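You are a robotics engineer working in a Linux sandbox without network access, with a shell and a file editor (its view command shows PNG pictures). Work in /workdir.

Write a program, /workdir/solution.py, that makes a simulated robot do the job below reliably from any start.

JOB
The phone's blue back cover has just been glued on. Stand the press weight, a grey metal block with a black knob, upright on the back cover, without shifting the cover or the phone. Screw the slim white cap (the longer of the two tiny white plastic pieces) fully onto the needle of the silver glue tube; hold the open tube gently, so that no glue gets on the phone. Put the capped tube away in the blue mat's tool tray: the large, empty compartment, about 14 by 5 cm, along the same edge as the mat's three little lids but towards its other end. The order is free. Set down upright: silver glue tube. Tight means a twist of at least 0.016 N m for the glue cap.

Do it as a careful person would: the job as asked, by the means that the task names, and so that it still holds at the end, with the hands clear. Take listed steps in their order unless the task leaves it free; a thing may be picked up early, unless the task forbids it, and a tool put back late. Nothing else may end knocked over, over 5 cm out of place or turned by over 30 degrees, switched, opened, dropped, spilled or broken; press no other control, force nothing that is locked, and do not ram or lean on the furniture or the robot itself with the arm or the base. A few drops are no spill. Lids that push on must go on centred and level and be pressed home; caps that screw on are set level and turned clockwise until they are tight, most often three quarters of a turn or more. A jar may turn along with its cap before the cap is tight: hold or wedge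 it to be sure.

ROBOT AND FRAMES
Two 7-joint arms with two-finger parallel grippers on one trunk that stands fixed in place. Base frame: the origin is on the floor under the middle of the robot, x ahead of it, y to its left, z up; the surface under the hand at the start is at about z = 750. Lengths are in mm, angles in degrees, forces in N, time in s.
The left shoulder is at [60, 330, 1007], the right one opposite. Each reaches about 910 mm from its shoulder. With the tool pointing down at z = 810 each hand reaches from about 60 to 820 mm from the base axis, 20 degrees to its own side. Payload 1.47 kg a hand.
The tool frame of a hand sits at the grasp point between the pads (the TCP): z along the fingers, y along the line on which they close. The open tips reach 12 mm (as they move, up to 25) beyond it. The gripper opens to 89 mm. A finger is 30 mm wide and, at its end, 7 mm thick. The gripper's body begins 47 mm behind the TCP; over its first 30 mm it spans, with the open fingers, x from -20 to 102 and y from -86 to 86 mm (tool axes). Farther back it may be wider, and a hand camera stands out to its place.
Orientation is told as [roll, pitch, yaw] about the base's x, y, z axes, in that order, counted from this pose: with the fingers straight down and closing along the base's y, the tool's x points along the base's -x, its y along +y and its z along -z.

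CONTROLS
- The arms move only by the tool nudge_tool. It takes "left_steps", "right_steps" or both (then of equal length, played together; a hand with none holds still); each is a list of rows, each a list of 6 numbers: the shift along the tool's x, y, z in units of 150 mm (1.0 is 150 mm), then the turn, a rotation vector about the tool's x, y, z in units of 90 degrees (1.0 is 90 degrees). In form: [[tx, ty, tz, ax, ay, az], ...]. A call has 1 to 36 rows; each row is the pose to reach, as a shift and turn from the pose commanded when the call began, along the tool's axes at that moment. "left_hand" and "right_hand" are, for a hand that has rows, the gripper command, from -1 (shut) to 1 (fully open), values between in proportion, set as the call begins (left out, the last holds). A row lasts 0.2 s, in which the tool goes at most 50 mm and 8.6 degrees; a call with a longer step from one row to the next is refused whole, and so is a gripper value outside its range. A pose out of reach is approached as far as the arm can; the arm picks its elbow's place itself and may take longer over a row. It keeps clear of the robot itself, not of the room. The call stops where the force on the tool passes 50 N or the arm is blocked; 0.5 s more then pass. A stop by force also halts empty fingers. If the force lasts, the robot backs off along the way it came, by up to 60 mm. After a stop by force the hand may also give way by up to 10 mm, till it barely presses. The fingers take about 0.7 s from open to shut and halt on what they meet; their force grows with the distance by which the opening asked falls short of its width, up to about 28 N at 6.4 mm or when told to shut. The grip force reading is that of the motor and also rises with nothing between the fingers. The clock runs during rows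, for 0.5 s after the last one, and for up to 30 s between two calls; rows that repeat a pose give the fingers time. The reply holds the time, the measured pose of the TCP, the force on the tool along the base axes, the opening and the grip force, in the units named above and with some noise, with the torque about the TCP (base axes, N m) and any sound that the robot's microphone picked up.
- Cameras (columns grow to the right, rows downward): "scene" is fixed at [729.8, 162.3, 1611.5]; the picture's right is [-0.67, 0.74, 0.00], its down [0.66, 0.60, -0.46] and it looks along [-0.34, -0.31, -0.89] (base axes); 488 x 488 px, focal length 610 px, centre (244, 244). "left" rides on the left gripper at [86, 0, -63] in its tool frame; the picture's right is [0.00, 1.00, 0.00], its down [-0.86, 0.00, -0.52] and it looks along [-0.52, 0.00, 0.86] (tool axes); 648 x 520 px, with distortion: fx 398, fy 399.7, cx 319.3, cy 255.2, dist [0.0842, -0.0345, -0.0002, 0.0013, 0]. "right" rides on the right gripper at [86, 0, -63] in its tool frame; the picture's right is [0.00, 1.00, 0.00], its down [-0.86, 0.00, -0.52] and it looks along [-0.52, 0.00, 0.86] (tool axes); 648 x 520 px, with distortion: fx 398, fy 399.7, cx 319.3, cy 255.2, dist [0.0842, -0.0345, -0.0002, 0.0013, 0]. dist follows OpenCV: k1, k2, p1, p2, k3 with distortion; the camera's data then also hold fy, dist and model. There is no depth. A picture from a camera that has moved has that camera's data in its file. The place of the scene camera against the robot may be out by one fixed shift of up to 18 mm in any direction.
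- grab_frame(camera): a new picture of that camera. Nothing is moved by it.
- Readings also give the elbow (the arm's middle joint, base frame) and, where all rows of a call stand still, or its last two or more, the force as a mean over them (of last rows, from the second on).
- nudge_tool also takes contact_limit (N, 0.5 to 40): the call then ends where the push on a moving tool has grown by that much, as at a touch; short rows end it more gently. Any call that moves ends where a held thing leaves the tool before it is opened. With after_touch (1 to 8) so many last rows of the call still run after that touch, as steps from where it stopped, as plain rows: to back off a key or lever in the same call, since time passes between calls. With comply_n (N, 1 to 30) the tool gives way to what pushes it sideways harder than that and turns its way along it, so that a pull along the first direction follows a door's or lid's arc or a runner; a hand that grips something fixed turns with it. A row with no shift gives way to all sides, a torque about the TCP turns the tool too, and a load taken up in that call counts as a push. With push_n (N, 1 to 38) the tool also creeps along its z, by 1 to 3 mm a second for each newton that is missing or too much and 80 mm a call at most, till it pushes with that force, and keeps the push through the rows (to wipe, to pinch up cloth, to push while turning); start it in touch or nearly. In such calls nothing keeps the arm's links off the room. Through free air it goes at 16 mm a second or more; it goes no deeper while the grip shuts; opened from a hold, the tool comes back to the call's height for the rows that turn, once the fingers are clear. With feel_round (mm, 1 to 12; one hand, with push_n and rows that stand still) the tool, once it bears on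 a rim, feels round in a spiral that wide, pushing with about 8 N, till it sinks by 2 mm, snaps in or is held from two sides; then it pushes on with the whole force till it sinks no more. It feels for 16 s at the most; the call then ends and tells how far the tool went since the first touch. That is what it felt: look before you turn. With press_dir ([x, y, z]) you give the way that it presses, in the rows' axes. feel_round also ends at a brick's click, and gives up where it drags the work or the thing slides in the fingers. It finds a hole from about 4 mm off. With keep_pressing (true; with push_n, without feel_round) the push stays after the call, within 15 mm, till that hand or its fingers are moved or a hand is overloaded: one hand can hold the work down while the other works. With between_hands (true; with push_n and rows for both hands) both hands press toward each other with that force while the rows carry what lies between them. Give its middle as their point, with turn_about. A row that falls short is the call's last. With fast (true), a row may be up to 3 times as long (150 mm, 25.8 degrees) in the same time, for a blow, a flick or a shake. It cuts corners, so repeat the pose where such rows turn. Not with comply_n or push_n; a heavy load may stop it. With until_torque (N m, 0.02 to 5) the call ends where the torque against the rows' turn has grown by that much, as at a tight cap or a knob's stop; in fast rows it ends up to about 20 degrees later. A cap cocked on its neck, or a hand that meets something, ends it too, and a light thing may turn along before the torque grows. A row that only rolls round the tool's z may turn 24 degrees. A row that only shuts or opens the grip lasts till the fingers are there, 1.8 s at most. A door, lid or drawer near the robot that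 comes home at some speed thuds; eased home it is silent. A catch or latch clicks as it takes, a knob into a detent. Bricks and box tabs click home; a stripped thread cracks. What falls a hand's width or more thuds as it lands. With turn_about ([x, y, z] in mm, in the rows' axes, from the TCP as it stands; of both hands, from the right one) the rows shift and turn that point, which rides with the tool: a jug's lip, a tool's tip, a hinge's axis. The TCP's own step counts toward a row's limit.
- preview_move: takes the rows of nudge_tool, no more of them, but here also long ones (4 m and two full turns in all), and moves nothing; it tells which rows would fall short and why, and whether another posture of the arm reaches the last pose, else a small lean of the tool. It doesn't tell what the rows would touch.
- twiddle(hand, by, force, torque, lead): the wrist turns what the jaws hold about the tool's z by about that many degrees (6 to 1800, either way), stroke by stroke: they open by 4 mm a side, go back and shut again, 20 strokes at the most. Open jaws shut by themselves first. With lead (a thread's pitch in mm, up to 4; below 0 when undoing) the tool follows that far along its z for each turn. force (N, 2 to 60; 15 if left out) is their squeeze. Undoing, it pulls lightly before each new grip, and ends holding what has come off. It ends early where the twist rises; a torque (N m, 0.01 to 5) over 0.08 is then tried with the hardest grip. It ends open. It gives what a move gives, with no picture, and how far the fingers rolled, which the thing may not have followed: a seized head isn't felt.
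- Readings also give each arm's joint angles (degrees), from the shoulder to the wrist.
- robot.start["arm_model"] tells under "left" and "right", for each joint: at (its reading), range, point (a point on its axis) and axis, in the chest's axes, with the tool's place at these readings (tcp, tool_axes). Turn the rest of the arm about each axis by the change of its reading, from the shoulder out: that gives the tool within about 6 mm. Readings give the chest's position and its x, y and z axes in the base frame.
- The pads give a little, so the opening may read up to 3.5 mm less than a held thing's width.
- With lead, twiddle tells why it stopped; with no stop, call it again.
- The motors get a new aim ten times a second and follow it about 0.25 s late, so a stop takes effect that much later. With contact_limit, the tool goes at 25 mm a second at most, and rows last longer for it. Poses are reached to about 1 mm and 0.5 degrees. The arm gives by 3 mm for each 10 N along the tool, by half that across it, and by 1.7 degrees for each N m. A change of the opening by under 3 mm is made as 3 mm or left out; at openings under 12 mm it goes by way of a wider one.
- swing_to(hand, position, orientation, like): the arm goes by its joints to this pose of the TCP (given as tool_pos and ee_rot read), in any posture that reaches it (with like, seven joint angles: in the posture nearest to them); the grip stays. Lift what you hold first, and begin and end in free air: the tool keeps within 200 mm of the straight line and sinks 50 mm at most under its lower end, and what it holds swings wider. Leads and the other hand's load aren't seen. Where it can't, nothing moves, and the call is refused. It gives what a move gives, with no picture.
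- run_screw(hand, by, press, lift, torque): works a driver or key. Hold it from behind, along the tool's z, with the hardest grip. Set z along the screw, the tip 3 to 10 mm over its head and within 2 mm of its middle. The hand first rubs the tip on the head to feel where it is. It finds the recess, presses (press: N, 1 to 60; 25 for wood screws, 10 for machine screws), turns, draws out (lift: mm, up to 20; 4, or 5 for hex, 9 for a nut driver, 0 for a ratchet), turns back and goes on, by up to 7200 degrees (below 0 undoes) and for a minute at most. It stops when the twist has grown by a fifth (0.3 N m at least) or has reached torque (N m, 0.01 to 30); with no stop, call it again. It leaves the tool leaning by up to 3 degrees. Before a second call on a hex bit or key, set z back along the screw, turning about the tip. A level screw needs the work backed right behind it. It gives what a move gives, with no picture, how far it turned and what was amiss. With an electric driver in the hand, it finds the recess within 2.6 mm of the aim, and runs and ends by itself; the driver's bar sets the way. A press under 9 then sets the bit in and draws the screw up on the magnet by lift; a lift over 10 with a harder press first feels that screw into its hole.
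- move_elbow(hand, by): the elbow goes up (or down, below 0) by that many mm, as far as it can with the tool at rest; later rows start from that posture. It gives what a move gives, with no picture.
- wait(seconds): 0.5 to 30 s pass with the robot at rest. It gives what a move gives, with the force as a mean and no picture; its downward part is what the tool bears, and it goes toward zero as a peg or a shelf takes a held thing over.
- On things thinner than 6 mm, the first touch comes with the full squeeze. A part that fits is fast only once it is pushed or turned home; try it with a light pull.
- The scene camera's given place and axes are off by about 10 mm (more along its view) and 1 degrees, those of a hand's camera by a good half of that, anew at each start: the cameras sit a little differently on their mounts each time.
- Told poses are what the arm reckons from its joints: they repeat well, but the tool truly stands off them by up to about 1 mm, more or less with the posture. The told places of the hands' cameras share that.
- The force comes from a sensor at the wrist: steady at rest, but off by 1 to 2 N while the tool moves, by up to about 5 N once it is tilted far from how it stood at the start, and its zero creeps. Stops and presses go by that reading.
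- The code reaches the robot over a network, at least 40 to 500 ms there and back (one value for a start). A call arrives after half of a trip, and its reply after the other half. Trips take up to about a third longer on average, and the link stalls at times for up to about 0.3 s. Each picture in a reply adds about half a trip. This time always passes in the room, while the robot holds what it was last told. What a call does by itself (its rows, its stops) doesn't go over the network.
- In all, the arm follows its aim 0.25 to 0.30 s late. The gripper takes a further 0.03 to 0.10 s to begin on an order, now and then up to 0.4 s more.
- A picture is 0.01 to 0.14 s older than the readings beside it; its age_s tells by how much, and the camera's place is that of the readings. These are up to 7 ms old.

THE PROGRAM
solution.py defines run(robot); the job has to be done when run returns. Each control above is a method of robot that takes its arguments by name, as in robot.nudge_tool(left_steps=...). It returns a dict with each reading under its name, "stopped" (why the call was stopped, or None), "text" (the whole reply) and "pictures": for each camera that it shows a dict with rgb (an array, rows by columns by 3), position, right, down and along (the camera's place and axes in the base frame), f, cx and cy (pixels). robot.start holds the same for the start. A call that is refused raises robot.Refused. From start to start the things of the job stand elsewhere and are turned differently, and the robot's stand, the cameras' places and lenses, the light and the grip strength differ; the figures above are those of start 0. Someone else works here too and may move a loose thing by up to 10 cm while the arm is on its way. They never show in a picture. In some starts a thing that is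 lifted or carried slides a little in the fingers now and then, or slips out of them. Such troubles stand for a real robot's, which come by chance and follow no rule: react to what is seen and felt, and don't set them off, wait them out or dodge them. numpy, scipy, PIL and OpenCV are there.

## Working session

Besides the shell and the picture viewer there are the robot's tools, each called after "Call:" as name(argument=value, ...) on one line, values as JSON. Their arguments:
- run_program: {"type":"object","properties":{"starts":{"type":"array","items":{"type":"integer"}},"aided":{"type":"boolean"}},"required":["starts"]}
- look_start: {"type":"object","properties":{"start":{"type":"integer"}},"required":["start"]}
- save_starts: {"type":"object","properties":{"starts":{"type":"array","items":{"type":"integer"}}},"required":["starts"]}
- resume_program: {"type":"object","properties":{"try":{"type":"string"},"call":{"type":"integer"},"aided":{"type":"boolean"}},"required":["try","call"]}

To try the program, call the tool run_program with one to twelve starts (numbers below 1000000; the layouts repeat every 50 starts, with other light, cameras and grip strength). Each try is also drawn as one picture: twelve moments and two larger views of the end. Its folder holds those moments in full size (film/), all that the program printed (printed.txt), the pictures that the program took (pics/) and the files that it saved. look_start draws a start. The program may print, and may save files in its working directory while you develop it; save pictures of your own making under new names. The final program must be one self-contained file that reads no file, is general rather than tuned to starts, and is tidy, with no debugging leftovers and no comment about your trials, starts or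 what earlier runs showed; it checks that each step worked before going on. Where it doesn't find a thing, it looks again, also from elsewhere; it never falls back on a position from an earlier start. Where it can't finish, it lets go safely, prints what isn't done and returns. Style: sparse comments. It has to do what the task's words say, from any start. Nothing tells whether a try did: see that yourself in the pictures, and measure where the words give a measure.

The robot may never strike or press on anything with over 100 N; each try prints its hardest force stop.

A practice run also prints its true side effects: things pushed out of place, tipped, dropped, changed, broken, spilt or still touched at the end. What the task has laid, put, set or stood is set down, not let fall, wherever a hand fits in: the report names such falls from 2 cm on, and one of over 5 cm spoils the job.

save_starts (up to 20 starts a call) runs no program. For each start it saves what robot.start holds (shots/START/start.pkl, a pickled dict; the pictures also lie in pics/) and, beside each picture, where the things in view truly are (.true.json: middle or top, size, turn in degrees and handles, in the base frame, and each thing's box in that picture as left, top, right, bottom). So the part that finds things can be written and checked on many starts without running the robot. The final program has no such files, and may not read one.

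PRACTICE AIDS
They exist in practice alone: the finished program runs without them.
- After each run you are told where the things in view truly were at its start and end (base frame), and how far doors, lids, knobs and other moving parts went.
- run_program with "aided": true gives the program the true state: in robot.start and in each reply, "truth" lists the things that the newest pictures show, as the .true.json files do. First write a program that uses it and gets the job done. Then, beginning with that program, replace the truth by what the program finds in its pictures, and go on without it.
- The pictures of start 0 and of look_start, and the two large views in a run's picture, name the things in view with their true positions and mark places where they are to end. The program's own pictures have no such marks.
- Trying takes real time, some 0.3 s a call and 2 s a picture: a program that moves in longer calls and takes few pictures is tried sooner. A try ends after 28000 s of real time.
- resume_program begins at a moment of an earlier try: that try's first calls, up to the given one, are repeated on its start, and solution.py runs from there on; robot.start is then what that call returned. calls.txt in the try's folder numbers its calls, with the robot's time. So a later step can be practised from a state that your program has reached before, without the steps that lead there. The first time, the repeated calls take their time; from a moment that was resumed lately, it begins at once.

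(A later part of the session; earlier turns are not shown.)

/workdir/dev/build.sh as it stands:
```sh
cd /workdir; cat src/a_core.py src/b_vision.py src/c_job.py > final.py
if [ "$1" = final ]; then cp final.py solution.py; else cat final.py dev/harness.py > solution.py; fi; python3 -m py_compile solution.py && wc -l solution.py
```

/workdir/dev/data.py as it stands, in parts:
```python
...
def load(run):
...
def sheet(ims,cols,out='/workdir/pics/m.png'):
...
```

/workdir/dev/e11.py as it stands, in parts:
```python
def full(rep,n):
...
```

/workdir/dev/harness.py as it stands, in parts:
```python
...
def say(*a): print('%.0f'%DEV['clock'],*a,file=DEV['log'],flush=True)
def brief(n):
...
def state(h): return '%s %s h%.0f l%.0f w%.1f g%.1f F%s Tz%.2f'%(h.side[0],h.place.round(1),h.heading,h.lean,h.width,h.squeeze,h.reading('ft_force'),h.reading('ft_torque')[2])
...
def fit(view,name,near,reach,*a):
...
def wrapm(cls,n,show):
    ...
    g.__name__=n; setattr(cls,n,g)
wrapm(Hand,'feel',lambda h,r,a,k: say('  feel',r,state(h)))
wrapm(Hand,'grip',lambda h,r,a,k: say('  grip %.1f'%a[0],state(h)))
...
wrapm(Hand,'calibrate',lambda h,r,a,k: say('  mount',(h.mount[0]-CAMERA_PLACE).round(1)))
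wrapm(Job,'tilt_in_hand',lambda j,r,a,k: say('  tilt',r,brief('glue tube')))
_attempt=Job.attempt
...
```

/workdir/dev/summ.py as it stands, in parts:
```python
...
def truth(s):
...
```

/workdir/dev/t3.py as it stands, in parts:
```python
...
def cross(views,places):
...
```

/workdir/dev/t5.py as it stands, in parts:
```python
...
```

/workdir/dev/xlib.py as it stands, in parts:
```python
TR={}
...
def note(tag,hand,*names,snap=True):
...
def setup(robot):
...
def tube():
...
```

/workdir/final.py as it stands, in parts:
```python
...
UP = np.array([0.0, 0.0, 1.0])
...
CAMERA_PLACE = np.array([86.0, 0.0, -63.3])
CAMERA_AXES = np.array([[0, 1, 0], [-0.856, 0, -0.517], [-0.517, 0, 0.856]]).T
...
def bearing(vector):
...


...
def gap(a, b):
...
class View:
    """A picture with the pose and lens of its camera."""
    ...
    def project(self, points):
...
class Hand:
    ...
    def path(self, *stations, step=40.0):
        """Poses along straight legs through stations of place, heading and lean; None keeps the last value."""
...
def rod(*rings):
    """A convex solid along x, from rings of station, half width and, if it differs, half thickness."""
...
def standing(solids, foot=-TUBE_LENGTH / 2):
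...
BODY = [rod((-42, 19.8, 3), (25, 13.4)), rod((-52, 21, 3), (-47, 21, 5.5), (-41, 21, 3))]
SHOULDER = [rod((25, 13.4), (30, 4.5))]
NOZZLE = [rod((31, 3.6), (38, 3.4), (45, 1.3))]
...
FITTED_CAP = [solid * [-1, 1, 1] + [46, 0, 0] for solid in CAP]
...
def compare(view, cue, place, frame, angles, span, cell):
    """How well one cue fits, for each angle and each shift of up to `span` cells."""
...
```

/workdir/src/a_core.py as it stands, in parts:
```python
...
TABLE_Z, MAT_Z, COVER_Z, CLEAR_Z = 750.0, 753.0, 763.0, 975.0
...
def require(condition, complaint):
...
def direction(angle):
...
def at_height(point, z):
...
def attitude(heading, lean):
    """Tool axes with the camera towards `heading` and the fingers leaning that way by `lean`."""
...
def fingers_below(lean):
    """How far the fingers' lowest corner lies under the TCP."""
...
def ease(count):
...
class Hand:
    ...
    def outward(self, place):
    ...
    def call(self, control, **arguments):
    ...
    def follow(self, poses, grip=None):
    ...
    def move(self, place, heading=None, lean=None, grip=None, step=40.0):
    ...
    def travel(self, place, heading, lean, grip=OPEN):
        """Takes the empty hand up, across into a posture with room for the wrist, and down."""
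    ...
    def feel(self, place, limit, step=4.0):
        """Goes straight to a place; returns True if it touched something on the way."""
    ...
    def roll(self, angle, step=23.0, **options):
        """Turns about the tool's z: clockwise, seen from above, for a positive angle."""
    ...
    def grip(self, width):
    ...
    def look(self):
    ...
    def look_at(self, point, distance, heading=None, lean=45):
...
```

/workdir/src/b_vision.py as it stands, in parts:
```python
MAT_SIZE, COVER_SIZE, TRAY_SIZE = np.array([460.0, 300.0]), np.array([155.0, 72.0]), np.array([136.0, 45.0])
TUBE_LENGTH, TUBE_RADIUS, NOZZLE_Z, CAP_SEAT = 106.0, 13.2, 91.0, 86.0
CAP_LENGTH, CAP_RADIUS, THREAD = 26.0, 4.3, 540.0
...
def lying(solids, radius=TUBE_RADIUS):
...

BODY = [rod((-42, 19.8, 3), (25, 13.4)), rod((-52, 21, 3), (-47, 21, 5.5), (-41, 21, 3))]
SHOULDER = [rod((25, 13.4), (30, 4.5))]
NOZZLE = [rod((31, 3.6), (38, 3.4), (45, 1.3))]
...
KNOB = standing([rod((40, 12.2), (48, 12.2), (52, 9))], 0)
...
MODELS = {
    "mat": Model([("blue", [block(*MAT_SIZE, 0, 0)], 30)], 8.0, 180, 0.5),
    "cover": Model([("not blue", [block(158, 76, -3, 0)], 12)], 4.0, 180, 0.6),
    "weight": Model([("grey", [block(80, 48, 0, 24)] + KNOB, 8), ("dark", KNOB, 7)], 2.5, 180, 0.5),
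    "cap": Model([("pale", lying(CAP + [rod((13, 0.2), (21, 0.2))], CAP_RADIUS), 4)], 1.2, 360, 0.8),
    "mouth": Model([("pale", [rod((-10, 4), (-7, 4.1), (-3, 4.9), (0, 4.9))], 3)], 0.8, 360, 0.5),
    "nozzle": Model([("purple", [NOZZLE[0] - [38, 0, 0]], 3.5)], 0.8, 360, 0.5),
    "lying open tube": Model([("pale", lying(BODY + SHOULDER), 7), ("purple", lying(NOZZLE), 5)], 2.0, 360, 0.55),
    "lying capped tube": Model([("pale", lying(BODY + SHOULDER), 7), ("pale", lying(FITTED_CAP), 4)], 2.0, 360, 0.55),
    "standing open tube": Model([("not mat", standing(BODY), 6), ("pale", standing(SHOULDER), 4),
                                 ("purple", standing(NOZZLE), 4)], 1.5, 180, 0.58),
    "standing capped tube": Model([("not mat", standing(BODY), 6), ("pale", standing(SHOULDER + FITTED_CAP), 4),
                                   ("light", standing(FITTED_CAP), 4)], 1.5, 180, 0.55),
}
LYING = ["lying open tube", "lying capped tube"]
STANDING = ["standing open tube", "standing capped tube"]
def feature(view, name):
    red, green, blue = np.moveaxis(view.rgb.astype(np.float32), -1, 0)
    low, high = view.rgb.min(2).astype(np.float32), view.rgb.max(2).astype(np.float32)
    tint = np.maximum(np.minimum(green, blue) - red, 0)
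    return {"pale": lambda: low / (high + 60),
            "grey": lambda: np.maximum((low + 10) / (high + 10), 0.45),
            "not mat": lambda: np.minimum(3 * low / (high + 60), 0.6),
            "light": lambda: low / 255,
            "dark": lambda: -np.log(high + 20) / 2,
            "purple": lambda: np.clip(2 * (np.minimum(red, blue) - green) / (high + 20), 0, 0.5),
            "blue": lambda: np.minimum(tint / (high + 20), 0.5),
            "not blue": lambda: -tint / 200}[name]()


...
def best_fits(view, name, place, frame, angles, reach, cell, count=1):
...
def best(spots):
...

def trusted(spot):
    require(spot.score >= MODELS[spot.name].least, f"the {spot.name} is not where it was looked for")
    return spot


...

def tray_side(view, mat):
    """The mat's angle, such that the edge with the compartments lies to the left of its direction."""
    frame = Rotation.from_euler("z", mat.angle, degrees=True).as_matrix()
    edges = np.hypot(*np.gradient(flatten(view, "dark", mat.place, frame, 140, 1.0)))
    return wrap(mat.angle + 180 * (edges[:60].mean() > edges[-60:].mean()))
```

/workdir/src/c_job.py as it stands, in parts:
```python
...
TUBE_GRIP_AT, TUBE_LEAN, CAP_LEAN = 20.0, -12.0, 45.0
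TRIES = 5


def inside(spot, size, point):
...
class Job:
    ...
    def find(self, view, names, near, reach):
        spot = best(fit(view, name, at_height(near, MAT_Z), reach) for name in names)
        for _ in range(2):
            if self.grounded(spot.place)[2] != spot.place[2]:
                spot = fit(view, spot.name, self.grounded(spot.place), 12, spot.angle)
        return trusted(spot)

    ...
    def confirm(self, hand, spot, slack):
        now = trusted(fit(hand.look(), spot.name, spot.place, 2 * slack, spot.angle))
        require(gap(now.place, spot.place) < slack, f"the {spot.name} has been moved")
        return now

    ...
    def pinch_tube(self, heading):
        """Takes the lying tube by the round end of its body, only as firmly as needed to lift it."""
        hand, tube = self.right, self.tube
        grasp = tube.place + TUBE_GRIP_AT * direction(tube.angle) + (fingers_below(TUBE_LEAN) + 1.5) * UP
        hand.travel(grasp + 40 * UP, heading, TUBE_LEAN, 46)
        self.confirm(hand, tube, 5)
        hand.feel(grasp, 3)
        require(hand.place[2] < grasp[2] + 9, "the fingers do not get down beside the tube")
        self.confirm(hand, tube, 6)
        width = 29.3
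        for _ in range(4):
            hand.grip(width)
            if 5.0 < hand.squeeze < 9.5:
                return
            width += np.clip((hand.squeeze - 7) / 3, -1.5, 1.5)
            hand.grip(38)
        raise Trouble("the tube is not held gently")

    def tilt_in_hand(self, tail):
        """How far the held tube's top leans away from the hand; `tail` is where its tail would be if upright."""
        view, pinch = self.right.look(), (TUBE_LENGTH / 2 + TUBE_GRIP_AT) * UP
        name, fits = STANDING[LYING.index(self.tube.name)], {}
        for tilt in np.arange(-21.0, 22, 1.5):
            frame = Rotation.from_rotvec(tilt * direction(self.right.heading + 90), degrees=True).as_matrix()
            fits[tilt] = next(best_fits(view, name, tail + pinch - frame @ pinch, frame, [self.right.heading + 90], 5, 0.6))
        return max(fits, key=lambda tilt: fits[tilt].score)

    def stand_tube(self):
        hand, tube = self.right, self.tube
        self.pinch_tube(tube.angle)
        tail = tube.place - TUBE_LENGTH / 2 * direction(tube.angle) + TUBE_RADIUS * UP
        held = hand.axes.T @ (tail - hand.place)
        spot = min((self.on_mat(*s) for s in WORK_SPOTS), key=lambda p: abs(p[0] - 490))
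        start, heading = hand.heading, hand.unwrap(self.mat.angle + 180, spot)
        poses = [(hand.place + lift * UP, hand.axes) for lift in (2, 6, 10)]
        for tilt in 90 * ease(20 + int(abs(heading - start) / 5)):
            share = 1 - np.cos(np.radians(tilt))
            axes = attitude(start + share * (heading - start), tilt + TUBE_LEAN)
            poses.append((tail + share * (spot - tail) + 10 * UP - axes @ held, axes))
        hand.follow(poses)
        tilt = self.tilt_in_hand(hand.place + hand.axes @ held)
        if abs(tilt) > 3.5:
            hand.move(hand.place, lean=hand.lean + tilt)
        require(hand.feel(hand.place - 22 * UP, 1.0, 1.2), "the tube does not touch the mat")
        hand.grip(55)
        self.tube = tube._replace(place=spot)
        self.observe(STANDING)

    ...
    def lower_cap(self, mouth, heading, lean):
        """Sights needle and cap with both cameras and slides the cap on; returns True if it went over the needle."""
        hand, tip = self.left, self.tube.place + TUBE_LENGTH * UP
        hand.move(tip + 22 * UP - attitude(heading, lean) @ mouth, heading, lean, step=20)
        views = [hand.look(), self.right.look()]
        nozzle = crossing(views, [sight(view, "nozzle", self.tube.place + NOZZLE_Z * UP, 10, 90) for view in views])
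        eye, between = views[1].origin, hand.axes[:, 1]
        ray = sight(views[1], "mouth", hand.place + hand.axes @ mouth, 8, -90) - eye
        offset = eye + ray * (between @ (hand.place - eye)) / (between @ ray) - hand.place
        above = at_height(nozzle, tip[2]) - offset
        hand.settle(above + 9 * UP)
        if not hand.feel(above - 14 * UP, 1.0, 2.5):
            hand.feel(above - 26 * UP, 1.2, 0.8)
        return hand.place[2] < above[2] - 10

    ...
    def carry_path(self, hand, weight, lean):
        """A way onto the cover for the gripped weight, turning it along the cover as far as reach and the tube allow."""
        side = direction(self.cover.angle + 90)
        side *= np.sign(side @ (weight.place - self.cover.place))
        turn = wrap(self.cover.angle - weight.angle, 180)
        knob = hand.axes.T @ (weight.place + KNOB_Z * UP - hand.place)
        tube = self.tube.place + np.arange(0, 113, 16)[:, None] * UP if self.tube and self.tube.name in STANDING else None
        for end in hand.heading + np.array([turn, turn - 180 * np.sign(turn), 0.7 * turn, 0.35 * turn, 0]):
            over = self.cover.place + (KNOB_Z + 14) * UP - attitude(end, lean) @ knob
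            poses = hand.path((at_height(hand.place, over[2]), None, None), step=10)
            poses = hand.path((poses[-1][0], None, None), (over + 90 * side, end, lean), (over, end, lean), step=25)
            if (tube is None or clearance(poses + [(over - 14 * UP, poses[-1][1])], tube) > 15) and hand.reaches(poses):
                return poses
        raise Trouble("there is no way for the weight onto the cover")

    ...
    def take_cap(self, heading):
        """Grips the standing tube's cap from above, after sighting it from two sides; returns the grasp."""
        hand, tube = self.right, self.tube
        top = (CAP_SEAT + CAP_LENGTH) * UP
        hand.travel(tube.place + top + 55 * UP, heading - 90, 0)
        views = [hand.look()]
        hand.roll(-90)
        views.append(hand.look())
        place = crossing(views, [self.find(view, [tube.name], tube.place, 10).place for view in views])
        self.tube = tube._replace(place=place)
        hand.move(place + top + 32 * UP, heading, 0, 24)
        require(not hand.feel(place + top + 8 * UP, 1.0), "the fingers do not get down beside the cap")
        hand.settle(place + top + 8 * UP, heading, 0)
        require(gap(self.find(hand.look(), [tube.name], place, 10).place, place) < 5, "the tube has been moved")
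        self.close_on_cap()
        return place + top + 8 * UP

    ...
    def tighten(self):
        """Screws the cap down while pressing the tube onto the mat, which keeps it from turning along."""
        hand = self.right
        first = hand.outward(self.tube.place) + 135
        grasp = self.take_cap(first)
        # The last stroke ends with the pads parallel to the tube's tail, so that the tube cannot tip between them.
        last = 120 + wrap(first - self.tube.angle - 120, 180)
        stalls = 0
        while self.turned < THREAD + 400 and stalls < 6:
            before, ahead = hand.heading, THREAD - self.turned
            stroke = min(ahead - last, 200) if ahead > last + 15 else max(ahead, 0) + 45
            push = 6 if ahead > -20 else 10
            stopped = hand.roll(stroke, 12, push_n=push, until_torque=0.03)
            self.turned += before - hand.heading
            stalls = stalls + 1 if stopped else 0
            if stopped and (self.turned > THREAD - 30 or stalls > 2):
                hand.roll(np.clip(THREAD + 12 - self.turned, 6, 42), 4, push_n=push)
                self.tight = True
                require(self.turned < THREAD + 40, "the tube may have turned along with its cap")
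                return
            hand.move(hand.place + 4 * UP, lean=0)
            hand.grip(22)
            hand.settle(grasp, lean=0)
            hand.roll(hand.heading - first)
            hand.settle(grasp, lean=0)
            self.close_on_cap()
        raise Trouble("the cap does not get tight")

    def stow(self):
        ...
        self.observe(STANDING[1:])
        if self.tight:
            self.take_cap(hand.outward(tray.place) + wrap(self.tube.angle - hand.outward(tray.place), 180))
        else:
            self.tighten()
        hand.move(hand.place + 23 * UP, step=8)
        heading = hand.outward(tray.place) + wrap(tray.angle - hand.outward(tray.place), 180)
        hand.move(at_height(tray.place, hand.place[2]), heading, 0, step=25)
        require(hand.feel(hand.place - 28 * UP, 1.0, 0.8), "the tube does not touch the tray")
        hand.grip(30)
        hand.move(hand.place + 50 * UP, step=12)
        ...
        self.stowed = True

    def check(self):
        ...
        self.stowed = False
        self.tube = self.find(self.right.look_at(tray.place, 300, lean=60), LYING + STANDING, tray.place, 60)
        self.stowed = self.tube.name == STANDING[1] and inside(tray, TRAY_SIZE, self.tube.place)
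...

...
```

```bash
cd /workdir; wc -l src/* final.py solution.py; cat > dev/t6.py <<'E'
import sys,time; sys.path.insert(0,'dev')
from data import *
exec(open('/workdir/final.py').read())
ims=[]
for r,ks in (('032_start35',(7,8,13,18,30,31,32,38)),):
    V,C=load(r)
    for k in ks:
        v=V[k]; t=v.meta['truth']['glue tube']; c=np.array(t['centre'])-53*UP
        R=Rotation.from_euler('z',t['yaw'],degrees=True).as_matrix()
        S=standing(BODY+SHOULDER+(NOZZLE if k<18 else FITTED_CAP))
        P=[v.project(s@R.T+c) for s in S]; A=np.concatenate(P); m=(A.min(0)+A.max(0))/2; h=max((A.max(0)-A.min(0)).max()/2+10,60); z=200/h
        im=cv2.warpAffine(v.rgb,np.array([[z,0,200-z*m[0]],[0,z,200-z*m[1]]]),(400,400),flags=cv2.INTER_CUBIC)
        for p in P: cv2.polylines(im,[cv2.convexHull(np.round((p-m)*z+200).astype(np.int32))],True,(255,255,0),1)
        ims.append(im)
sheet(ims,4)
E
rm -f pics/m.png; python3 dev/t6.py
```

```text
   290 src/a_core.py
   148 src/b_vision.py
   344 src/c_job.py
   782 final.py
   838 solution.py
  2402 total
```

View /workdir/pics/m.png

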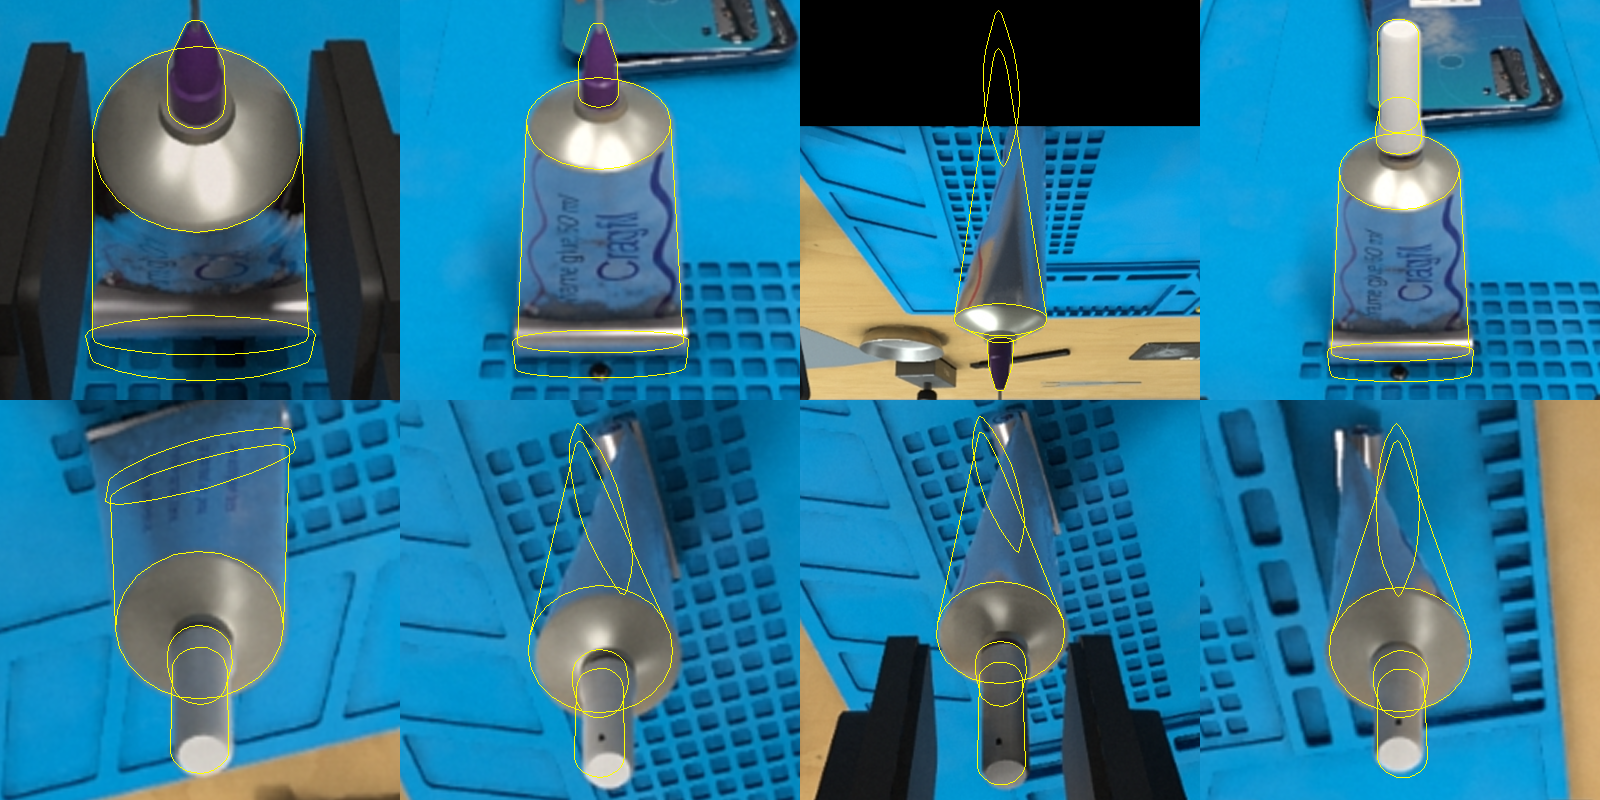

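```bash
cd /workdir; cat > dev/t7.py <<'E'
import sys,time; sys.path.insert(0,'dev')
from data import *
from scipy.optimize import minimize
exec(open('/workdir/final.py').read())
D=[]
for r in ['024_start0','032_start35','032_start7','030_start13']:
    V,C=load(r)
    for k,v in enumerate(V):
        t=v.meta['truth'].get('glue tube')
        if v.meta['side']=='right' and t and t['tilt']<1 and gap(v.origin,t['centre'])<150 and 900<v.origin[2]<1000: D.append((v,np.array(t['centre'])-53*UP,t['yaw']))
print(len(D))
def body(e,r,th,w):
    return [np.concatenate([rod((-42,w-1,th))+[0,0,e],rod((25,13.4))]), np.concatenate([rod((-47,r))[:,[0,2,1]]*0+np.c_[-47.5+5.3*np.cos(T),np.full(T.size,s*w),e+r*np.sin(T)] for s in(-1,1)])]
T=np.radians(np.arange(0,360,15))
def sc(p): return np.mean([compare(v,('not mat',standing(body(*p)),6),c,np.eye(3),[a],1,0.7).max() for v,c,a in D[::2]])
for e in(-10,-8,-6,0,6,8,10): print(e,[round(float(sc((e,r,2,21))),3) for r in(3,4.5,6)])
E
python3 dev/t7.py
```

```text
49
-10 [0.784, 0.796, 0.797]
-8 [0.793, 0.81, 0.812]
-6 [0.78, 0.788, 0.784]
0 [0.663, 0.651, 0.644]
6 [0.577, 0.561, 0.545]
8 [0.557, 0.541, 0.524]
10 [0.539, 0.525, 0.508]
```

```bash
cd /workdir; cat > dev/g6.py <<'E'
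def run(robot):
    robot,L,hand=setup(robot)
    sign=1 if TR['press weight']['centre'][1]>-150 else -1
    c,a=tube(); grasp=at_height(c+20*direction(a),753+fingers_below(-12)+1.5)
    hand.travel(grasp+40*UP,a,-12,46); hand.feel(grasp,3); hand.grip(29.3); note('grip',hand)
    tail=c-53*direction(a); held=hand.axes.T@(tail-hand.place); spot=at_height(c+[-10,-64,0],766.2)
    poses=[(hand.place+l*UP,hand.axes) for l in(2,6,10)]; start=hand.heading
    for tilt in 90*ease(22):
        sh=1-np.cos(np.radians(tilt)); ax=attitude(start+sh*(90-start),tilt-12)
        poses.append((tail+sh*(at_height(spot,753)-tail)+10*UP-ax@held,ax))
    hand.follow(poses); hand.feel(hand.place-22*UP,1,1.2); note('down',hand); p=hand.place
    hand.grip(55); note('free',hand)
    for d in (2,3.5,5,6.5,8,10,12):
        hand.move(p,90,78); hand.grip(29.6); hand.move(p+4*UP,90,78+sign*d); hand.feel(p-6*UP,1,1.2); note('tilt %+.1f'%(sign*d),hand)
        hand.grip(55); hand.call('wait',seconds=2); note('  free',hand)
        if TR['glue tube']['tilt']>20: break
        p=at_height(np.array(TR['glue tube']['centre'])-[0,15,0],p[2])
E
cat src/a_core.py dev/xlib.py dev/g6.py > solution.py; python3 - <<'E'
import sys; sys.path.insert(0,'/workdir/dev')
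from summ import truth
print([(s,truth(s)['press weight']['centre'][1]) for s in range(12)])
E
```

```text
[(0, -95.0), (1, -90.0), (2, -167.0), (3, -4.0), (4, 54.0), (5, -141.0), (6, -26.0), (7, -333.0), (8, -151.0), (9, -85.0), (10, -44.0), (11, -124.0)]
```

Call:
run_program(starts=[0,2], aided=true)

```text
start 0: the program ran to its end; ended at 42 s after 32 calls; force stops 0; side effects: glue tube is still touched; picture: runs/035_start0/film.png
truly, at the start (base frame, mm): press weight middle [718.0, -95.0, 776.0], turned 63.0 degrees; phone back cover middle [484.0, 25.0, 762.0], turned -90.0 degrees; glue tube middle [501.0, -112.0, 766.0], turned 171.0 degrees; mat tool tray top [622.0, -137.0, 753.0], turned -90.0 degrees; glue cap middle [483.0, 139.0, 757.0], turned -175.0 degrees; paste jar lid middle [423.0, 300.0, 769.0], turned -90.0 degrees; stained wipe middle [458.0, 271.0, 754.0], its own corners [[463.0, 239.0, 750.0], [457.0, 232.0, 751.0], [450.0, 239.0, 752.0], [450.0, 248.0, 753.0]], 31% lying open; solder paste jar middle [423.0, 300.0, 760.0], turned -90.0 degrees; holder thumb screw middle [546.0, 282.0, 772.0], turned to 0.0 degrees (shut 0.0, open 360.0); opened phone middle [484.0, 25.0, 757.0], turned -83.0 degrees; screwdriver swivel cap middle [455.0, -286.0, 759.0], turned to 0.0 degrees (shut 0.0, open 360.0); dispensing tip middle [593.0, 151.0, 756.0], turned -144.0 degrees; holder backstop middle [546.0, 282.0, 760.0], slid to 0.0 (shut 0.0, open 20.0); metal opening pick middle [585.0, 105.0, 755.0], turned -90.0 degrees; sensor ribbon middle [462.0, -18.0, 762.0]; precision screwdriver middle [520.0, -297.0, 757.0], turned 81.0 degrees
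truly, at the end (base frame, mm): press weight middle [718.0, -95.0, 776.0], turned 63.0 degrees; phone back cover middle [484.0, 25.0, 762.0], turned -90.0 degrees; glue tube middle [492.0, -201.0, 792.0], turned -180.0 degrees; mat tool tray top [622.0, -137.0, 753.0], turned -90.0 degrees; precision screwdriver middle [520.0, -297.0, 757.0], turned 81.0 degrees; silicone repair mat middle [510.0, -31.0, 754.0], turned -90.0 degrees; sensor ribbon middle [462.0, -18.0, 762.0]; opened phone middle [484.0, 25.0, 757.0], turned -83.0 degrees; paste jar lid middle [423.0, 300.0, 769.0], turned -90.0 degrees; plastic pry card middle [634.0, 3.0, 753.0], turned -90.0 degrees; yellow spudger middle [640.0, 3.0, 757.0], turned -90.0 degrees; solder paste jar middle [423.0, 300.0, 760.0], turned -90.0 degrees; steel parts dish middle [735.0, -285.0, 758.0], turned -90.0 degrees; stained wipe middle [458.0, 271.0, 754.0], its own corners [[463.0, 239.0, 750.0], [457.0, 232.0, 751.0], [450.0, 239.0, 752.0], [450.0, 248.0, 753.0]], 31% lying open; temperature dial middle [427.0, 584.0, 801.0], turned to 0.0 degrees (shut 0.0, open 240.0); holder thumb screw middle [546.0, 282.0, 772.0], turned to 0.0 degrees (shut 0.0, open 360.0)
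truly, parts that move: holder thumb screw turns from 0 (shut) to 360 (open) degrees: 0 at the start, 0 to 0 on the way, 0 at the end; screwdriver swivel cap turns from 0 (shut) to 360 (open) degrees: 0 at the start, 0 to 0 on the way, 0 at the end; holder backstop slides from 0 (shut) to 20 (open) mm: 0 at the start, 0 to 0 on the way, 0 at the end; stripper switch slides from 0 (shut) to 8 (open) mm: 0 at the start, 0 to 0 on the way, 0 at the end; sprung holder jaw slides from 0 (shut) to 24 (open) mm: -0 at the start, -0 to -0 on the way, -0 at the end; charger switch slides from 0 (shut) to 10 (open) mm: 0 at the start, 0 to 0 on the way, 0 at the end; right mat lid turns from 0 (shut) to 150 (open) degrees: -0 at the start, -0 to -0 on the way, -0 at the end; middle mat lid turns from 0 (shut) to 150 (open) degrees: -0 at the start, -0 to -0 on the way, -0 at the end

start 2: the program ran to its end; ended at 35 s after 24 calls; force stops 0; side effects: glue tube is still touched; picture: runs/035_start2/film.png
truly, at the start (base frame, mm): press weight middle [659.0, -167.0, 776.0], turned -76.0 degrees; phone back cover middle [434.0, 25.0, 762.0], turned -90.0 degrees; glue tube middle [451.0, -112.0, 766.0], turned 171.0 degrees; mat tool tray top [572.0, -137.0, 753.0], turned -90.0 degrees; screwdriver swivel cap middle [405.0, -286.0, 759.0], turned to 0.0 degrees (shut 0.0, open 360.0); precision screwdriver middle [470.0, -297.0, 757.0], turned 81.0 degrees; glue cap middle [433.0, 139.0, 757.0], turned -175.0 degrees; sensor ribbon middle [412.0, -18.0, 762.0]; dispensing tip middle [543.0, 151.0, 756.0], turned -144.0 degrees; silicone repair mat middle [460.0, -31.0, 754.0], turned -90.0 degrees; metal opening pick middle [535.0, 105.0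, 755.0], turned -90.0 degrees; holder thumb screw middle [496.0, 282.0, 772.0], turned to 0.0 degrees (shut 0.0, open 360.0); opened phone middle [434.0, 25.0, 757.0], turned -83.0 degrees; stained wipe middle [408.0, 271.0, 754.0], its own corners [[413.0, 239.0, 750.0], [407.0, 232.0, 751.0], [400.0, 239.0, 752.0], [400.0, 248.0, 753.0]], 31% lying open; left mat lid middle [585.0, 158.0, 759.0], turned to -0.0 degrees (shut 0.0, open 150.0); middle mat lid middle [585.0, 116.0, 759.0], turned to -0.0 degrees (shut 0.0, open 150.0)
truly, at the end (base frame, mm): press weight middle [659.0, -167.0, 776.0], turned -76.0 degrees; phone back cover middle [434.0, 25.0, 762.0], turned -90.0 degrees; glue tube middle [443.0, -206.0, 796.0], turned -180.0 degrees; mat tool tray top [572.0, -137.0, 753.0], turned -90.0 degrees; precision screwdriver middle [470.0, -297.0, 757.0], turned 81.0 degrees; silicone repair mat middle [460.0, -31.0, 754.0], turned -90.0 degrees; sensor ribbon middle [412.0, -18.0, 762.0]; opened phone middle [434.0, 25.0, 757.0], turned -83.0 degrees; paste jar lid middle [373.0, 300.0, 769.0], turned -90.0 degrees; plastic pry card middle [584.0, 3.0, 753.0], turned -90.0 degrees; yellow spudger middle [590.0, 3.0, 757.0], turned -90.0 degrees; solder paste jar middle [373.0, 300.0, 760.0], turned -90.0 degrees; holder thumb screw middle [496.0, 282.0, 772.0], turned to 0.0 degrees (shut 0.0, open 360.0); stained wipe middle [408.0, 271.0, 754.0], its own corners [[413.0, 239.0, 750.0], [407.0, 232.0, 751.0], [400.0, 239.0, 752.0], [400.0, 248.0, 753.0]], 31% lying open; steel parts dish middle [685.0, -285.0, 758.0], turned -90.0 degrees; stripper switch middle [588.0, 399.0, 801.0], slid to 0.0 (shut 0.0, open 8.0)
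truly, parts that move: screwdriver swivel cap turns from 0 (shut) to 360 (open) degrees: 0 at the start, 0 to 0 on the way, 0 at the end; holder thumb screw turns from 0 (shut) to 360 (open) degrees: 0 at the start, 0 to 0 on the way, 0 at the end; left mat lid turns from 0 (shut) to 150 (open) degrees: -0 at the start, -0 to -0 on the way, -0 at the end; middle mat lid turns from 0 (shut) to 150 (open) degrees: -0 at the start, -0 to -0 on the way, -0 at the end; stripper switch slides from 0 (shut) to 8 (open) mm: 0 at the start, 0 to 0 on the way, 0 at the end; holder backstop slides from 0 (shut) to 20 (open) mm: 0 at the start, 0 to 0 on the way, 0 at the end; sprung holder jaw slides from 0 (shut) to 24 (open) mm: -0 at the start, -0 to -0 on the way, -0 at the end; charger switch slides from 0 (shut) to 10 (open) mm: 0 at the start, 0 to 0 on the way, 0 at the end
```

```bash
cd /workdir; cut -c1-170 runs/035_start0/log.txt; echo; cut -c1-170 runs/035_start2/log.txt
```

```text
14 grip r [503.7 -92.6 781.5] h81 l-12 w 31.6 g 8.1 F [0.  0.  0.3] Tz 0.0 | [501, -112, 766] y171 t90
23 down r [ 490.8 -191.2  825.7] h90 l78 w 31.6 g 7.7 F [-0.5 -0.2  0.4] Tz -0.06 | [491, -177, 806] y180 t0
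24 free r [ 490.8 -191.2  825.7] h90 l78 w 54.8 g 0.1 F [-0.4 -0.2  0.2] Tz -0.06 | [492, -177, 806] y180 t0
29 tilt +2.0 r [ 490.5 -191.   825.3] h90 l80 w 31.6 g 5.9 F [-0.6 -0.2  0. ] Tz -0.09 | [491, -176, 806] y180 t2
33   free r [ 490.5 -191.   825.3] h90 l80 w 55.2 g 0.1 F [-0.6 -0.1  0.1] Tz -0.09 | [491, -174, 806] y180 t0
38 tilt +3.5 r [ 491.6 -188.9  824.3] h90 l81 w 31.6 g 8.3 F [-0.7  0.   0.8] Tz -0.09 | [492, -173, 806] y-180 t3
42   free r [ 491.6 -188.9  824.3] h90 l81 w 55.2 g 0.0 F [-0.5 -0.2  0.3] Tz -0.08 | [492, -201, 792] y-180 t39

15 grip r [454.  -92.  781.1] h81 l-12 w 31.5 g 4.5 F [ 0.4 -0.7  0.4] Tz 0.0 | [451, -112, 766] y171 t90
24 down r [ 441.2 -190.3  825.8] h90 l78 w 31.5 g 5.1 F [ 0.9  2.1 -0.2] Tz 0.12 | [442, -175, 806] y-180 t0
26 free r [ 441.2 -190.3  825.8] h90 l78 w 54.8 g 0.2 F [ 0.8  2.  -0.5] Tz 0.12 | [442, -175, 806] y-180 t0
31 tilt -2.0 r [ 442.  -190.   826.4] h90 l76 w 31.5 g 6.8 F [ 1.   1.5 -0.5] Tz 0.11 | [442, -176, 806] y-180 t2
35   free r [ 441.9 -190.   826.4] h90 l76 w 54.8 g 0.1 F [ 0.8  1.5 -0.6] Tz 0.11 | [443, -206, 796] y-180 t33
```

```bash
cd /workdir; python3 - <<'E'
s=open('src/b_vision.py').read()
s=s.replace('''BODY = [rod((-42, 19.8, 3), (25, 13.4)), rod((-52, 21, 3), (-47, 21, 5.5), (-41, 21, 3))]
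''','''# The tube's back is flat: its rolled tail lies 8 mm off the needle's axis.
BODY = [np.r_[rod((-42, 20, 2)) - 8 * UP, rod((25, 13.4))], rod((-21, 5.3), (21, 5.3))[:, [1, 0, 2]] - [47.5, 0, 8]]
''')
s=s.replace('4)], 1.5, 180, 0.58)','4)], 1.5, 360, 0.6)').replace('4)], 1.5, 180, 0.55)','4)], 1.5, 360, 0.58)')
s=s.replace('("purple", lying(NOZZLE), 5)], 2.0, 360, 0.55)','("purple", lying(NOZZLE), 5)], 2.0, 360, 0.55)').replace('("pale", lying(FITTED_CAP), 4)], 2.0, 360, 0.55)','("pale", lying(FITTED_CAP), 4)], 2.0, 360, 0.6)')
s=s.replace('''"not mat": lambda: np.minimum(3 * low / (high + 60), 0.6),''','''"metal": lambda: np.minimum(3 * low / (high + 60), 0.6) * np.clip(5 * (blue + 5) / (red + 5) - 3, 0, 1),''').replace('"not mat"','"metal"')
s=s.replace('''def tray_side(''','''def held_tube(view, name, pinch, height, heading):
    """How far the top of a tube, pinched at this height, leans along `heading`, and which way its tail runs."""
    def trial(tilt, angle, slide, cell):
        frame = Rotation.from_rotvec(tilt * direction(heading + 90), degrees=True).as_matrix()
        return next(best_fits(view, name, pinch - frame @ UP * (height + slide), frame, [angle], 5, cell))

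    rough = [(tilt, heading + side) for tilt in np.arange(-20.0, 21, 2) for side in (-90, 90)]
    tilt, angle = max(rough, key=lambda pose: trial(*pose, 0, 0.8).score)
    fine = [(tilt + more, angle, slide) for more in np.arange(-2.5, 2.6, 0.5) for slide in (-6, -3, 0, 3, 6)]
    return max(fine, key=lambda pose: trial(*pose, 0.35).score)


def tray_side(''')
open('src/b_vision.py','w').write(s)
E
bash dev/build.sh; ls runs/035_start0/pics | head -20; cat > dev/t8.py <<'E'
import sys,time,json; sys.path.insert(0,'dev')
from data import *
exec(open('/workdir/final.py').read())
PIN=attitude(0,-12).T@np.array([0,0,13.2-fingers_below(-12)-1.5])
for r in ['024_start0','030_start13','032_start33','032_start35','032_start31','032_start7']:
    V,C=load(r)
    for k,v in enumerate(V):
        t=v.meta['truth'].get('glue tube')
        if v.meta['side']=='right' and 25<v.meta['width']<35 and t['tilt']<20 and v.meta['place'][2]<850:
            t0=time.time(); h=bearing(v.meta['axes'][:,1])+90; A=v.meta['axes']
            print(r,k,np.round(held_tube(v,STANDING[0],v.meta['place']+A@PIN,73,h),1),'truth',t['tilt'],'lean %.1f'%np.degrees(np.arccos(-A[2,2])),'s %.1f'%(v.meta['place'][2]-2.5-t['centre'][2]-20),'%.1fs'%(time.time()-t0))
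V,C=load('024_start0'); v=V[6]; mp=v.meta['axes'].T@(v.origin-v.meta['place']); ma=v.meta['axes'].T@v.axes
for f in sorted(glob.glob('runs/035_start0/pics/*right.png'))[2:]:
    j=json.load(open(f[:-4]+'.json')); j['rgb']=cv2.imread(f)[...,::-1].copy(); n=View(j)
    A=n.axes@CAMERA_AXES.T; P=n.origin-A@CAMERA_PLACE; v=View(j,P+A@mp,A@ma)
    print(f[-14:],P.round(),'lean %.1f'%np.degrees(np.arccos(-A[2,2])),np.round(held_tube(v,STANDING[0],P+A@PIN,73,90),1))
E
python3 dev/t8.py; python3 dev/t5.py 2>&1 | head -0; sed -i 's/if v.meta\[.side.\]==.right. and 25</if 0 and 25</' dev/t5.py; python3 dev/t5.py | grep over | cut -c1-130 | awk 'NR<=7 || NR>=10 && NR<=14 || NR>=20'
```

```text
851 solution.py
000_left.json
000_left.png
000_right.json
000_right.png
000_scene.json
000_scene.png
006_scene.json
006_scene.png
012_right.json
012_right.png
017_right.json
017_right.png
019_right.json
019_right.png
025_right.json
025_right.png
029_right.json
029_right.png
035_right.json
035_right.png
024_start0 6 [  1.  180.2  -6. ] truth 0 lean 64.6 s -5.6 1.6s
024_start0 7 [  1.  180.2  -6. ] truth 0 lean 64.7 s -5.9 1.5s
030_start13 6 [ -1.5 179.7   6. ] truth 1 lean 78.2 s -0.3 1.7s
030_start13 7 [ -1.5 179.7   6. ] truth 1 lean 78.3 s -0.8 1.7s
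032_start33 12 [  0.  180.2   3. ] truth 1 lean 78.0 s -1.6 1.8s
032_start33 13 [  0.  180.2   3. ] truth 0 lean 78.0 s -2.2 1.8s
032_start35 6 [  0.5 180.3   3. ] truth 0 lean 78.0 s -3.7 1.9s
032_start35 7 [  0.5 180.3   3. ] truth 0 lean 78.0 s -3.1 1.9s
032_start31 8 [ -2.  180.3   3. ] truth 2 lean 78.0 s -1.1 1.9s
032_start31 9 [ -2.  180.2   3. ] truth 2 lean 78.0 s -1.6 1.9s
032_start7 6 [  0.5 179.9   3. ] truth 0 lean 78.3 s -2.0 2.0s
032_start7 7 [  0.5 180.    3. ] truth 0 lean 78.2 s -2.8 1.9s
/017_right.png [ 490. -191.  827.] lean 78.1 [  0.5 180.    3. ]
/019_right.png [ 490. -191.  827.] lean 78.1 [  0. 180.   0.]
/025_right.png [ 489. -191.  827.] lean 80.2 [ -1. 180.   3.]
/029_right.png [ 490. -191.  827.] lean 80.2 [  0.5 180.    0. ]
/035_right.png [ 490. -189.  826.] lean 81.3 [ -2.5 180.    3. ]
/039_right.png [ 490. -189.  826.] lean 81.3 [-20.5 180.   -3. ]
  over 40 [(0.32, 382), (0.46, 359), (0.4, 2), (0.57, 2), (0.87, 2), (0.66, 411)] tilt 0
  over 2 [(0.59, 2), (0.48, 88), (0.38, 337), (0.38, 19), (0.77, 4), (0.71, 451)] tilt 90
  over 38 [(0.44, 1), (0.82, 1), (0.4, 302), (0.47, 298), (0.88, 3), (0.75, 6)] tilt 78
  over 2 [(0.6, 0), (0.5, 461), (0.34, 80), (0.39, 18), (0.73, 2), (0.73, 350)] tilt 90
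  over 8 [(0.79, 0), (0.66, 238), (0.45, 25), (0.5, 33), (0.46, 451), (0.92, 0)] tilt 90
  over 28 [(0.36, 202), (0.48, 226), (0.43, 0), (0.64, 0), (0.48, 399), (0.7, 159)] tilt 0
  over 30 [(0.36, 202), (0.49, 227), (0.43, 0), (0.63, 0), (0.48, 399), (0.7, 242)] tilt 0
  over 39 [(0.36, 202), (0.49, 227), (0.44, 0), (0.64, 0), (0.49, 400), (0.69, 246)] tilt 0
  over 2 [(0.53, 44), (0.56, 82), (0.37, 14), (0.39, 18), (0.69, 5), (0.7, 174)] tilt 90
  over 23 [(0.37, 204), (0.51, 438), (0.44, 1), (0.68, 0), (0.47, 289), (0.65, 259)] tilt 0
  over 39 [(0.33, 392), (0.52, 391), (0.46, 3), (0.6, 2), (0.87, 4), (0.65, 162)] tilt 0
  over 2 [(0.66, 1), (0.56, 157), (0.32, 277), (0.38, 273), (0.81, 2), (0.71, 500)] tilt 90
  over 34 [(0.37, 197), (0.5, 378), (0.44, 1), (0.64, 1), (0.47, 437), (0.62, 206)] tilt 0
  over 36 [(0.38, 197), (0.5, 377), (0.44, 0), (0.68, 1), (0.47, 437), (0.68, 149)] tilt 0
  over 2 [(0.31, 31), (0.52, 45), (0.33, 278), (0.4, 258), (0.71, 3), (0.71, 500)] tilt 90
  over 32 [(0.33, 388), (0.5, 198), (0.42, 0), (0.51, 1), (0.87, 2), (0.69, 9)] tilt 0
```

```bash
cd /workdir; python3 - <<'E'
s=open('src/b_vision.py').read()
s=s.replace('''    return max(fine, key=lambda pose: trial(*pose, 0.35).score)
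''','''    return max(fine, key=lambda pose: trial(*pose, 0.35).score)[:2]
''')
s=s.replace('("dark", KNOB, 7)], 2.5, 180, 0.5)','("dark", KNOB, 7)], 2.5, 180, 0.58)')
s=s.replace('''def trusted(spot):
    require(spot.score >= MODELS[spot.name].least,''','''def trusted(spot, share=1.0):
    require(spot.score >= share * MODELS[spot.name].least,''')
s=s.replace('4)], 1.5, 360, 0.6)','4)], 1.5, 360, 0.56)').replace('4)], 1.5, 360, 0.58)','4)], 1.5, 360, 0.55)')
open('src/b_vision.py','w').write(s)

s=open('src/c_job.py').read()
s=s.replace('''TRIES = 5
''','''# The standing tube rocks over if it is let go leaning back, so it is set down leaning a little to its front.
FRONT_LEAN = 0.6
TRIES = 5
''')
s=s.replace('''        spot = best(fit(view, name, at_height(near, MAT_Z), reach) for name in names)
''','''        spots = [fit(view, name, at_height(near, MAT_Z), reach) for name in names]
        spot = best(s for s in spots if s.name not in LYING or not inside(self.cover, COVER_SIZE, s.place))
''')
s=s.replace('''trusted(fit(hand.look(), spot.name, spot.place, 2 * slack, spot.angle))''','''trusted(fit(hand.look(), spot.name, spot.place, 2 * slack, spot.angle), 0.8)''')
s=s.replace('''        self.confirm(hand, tube, 5)
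''','''        self.confirm(hand, tube, 8)
''').replace('''        self.confirm(hand, tube, 6)
''','''        self.confirm(hand, tube, 9)
''')
a=s.index('    def tilt_in_hand'); b=s.index('    def stand_tube')
s=s[:a]+s[b:]
s=s.replace('''        tilt = self.tilt_in_hand(hand.place + hand.axes @ held)
        if abs(tilt) > 3.5:
            hand.move(hand.place, lean=hand.lean + tilt)
''','''        height = TUBE_LENGTH / 2 + TUBE_GRIP_AT
        pinch = hand.axes.T @ (height * UP) + held
        for _ in range(3):
            name = STANDING[LYING.index(tube.name)]
            tilt, angle = held_tube(hand.look(), name, hand.place + hand.axes @ pinch, height, hand.heading)
            excess = tilt - FRONT_LEAN * direction(angle + 90) @ direction(hand.heading)
            if abs(excess) < 1.3:
                break
            hand.move(hand.place, lean=hand.lean + excess)
''')
s=s.replace('''        above = at_height(nozzle, tip[2]) - offset
''','''        above = at_height(nozzle, tip[2]) + 0.5 * direction(self.tube.angle + 90) - offset
''')
s=s.replace('''        self.tube = tube._replace(place=place)
''','''        place += 0.6 * direction(tube.angle + 90)
''')
s=s.replace('''                hand.roll(np.clip(THREAD + 12''','''                front = hand.axes.T @ direction(self.tube.angle + 90)
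                hand.roll(np.clip(THREAD + 12''')
s=s.replace('''its cap")
                return
''','''its cap")
                return front
''')
s=s.replace('''turning along."""
        hand = self.right''','''turning along.

        Ends holding the cap, and returns the way the tube's front faces in the tool frame.
        """
        hand = self.right''')
s=s.replace('''hand.outward(tray.place), 180))
        else:
            self.tighten()
''','''hand.outward(tray.place), 180))
            front = hand.axes.T @ direction(self.tube.angle + 90)
        else:
            front = self.tighten()
''')
s=s.replace('''        require(hand.feel(hand.place - 28 * UP, 1.0, 0.8), "the tube does not touch the tray")
''','''        leaning = Rotation.from_rotvec(FRONT_LEAN * np.cross(UP, hand.axes @ front), degrees=True).as_matrix()
        hand.follow([(hand.place - 6 * UP, leaning @ attitude(heading, 0))] * 2)
        require(hand.feel(hand.place - 22 * UP, 1.0, 0.8), "the tube does not touch the tray")
''')
s=s.replace("self.right.look_at(tray.place, 300, lean=60)","self.right.look_at(tray.place + 50 * UP, 230, lean=0)")
s=s.replace('''            poses = hand.path((at_height(hand.place, over[2]), None, None), step=10)
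            poses = hand.path((poses[-1][0], None, None), (over + 90 * side, end, lean), (over, end, lean), step=25)
''','''            poses = hand.path((at_height(hand.place, over[2]), None, None), (over + 90 * side, end, lean),
                              (over, end, lean), step=20)
''')
open('src/c_job.py','w').write(s)
s=open('dev/harness.py').read()
s=s.replace("wrapm(Job,'tilt_in_hand',lambda j,r,a,k: say('  tilt',r,brief('glue tube')))","""_held=held_tube
def held_tube(*a):
    r=_held(*a); say('  tilt',np.round(r,1),brief('glue tube')); return r""")
s=s.replace("say('  feel',r,state(h))","say('  feel',r,state(h))")
open('dev/harness.py','w').write(s)
E
bash dev/build.sh
```

```text
860 solution.py
```

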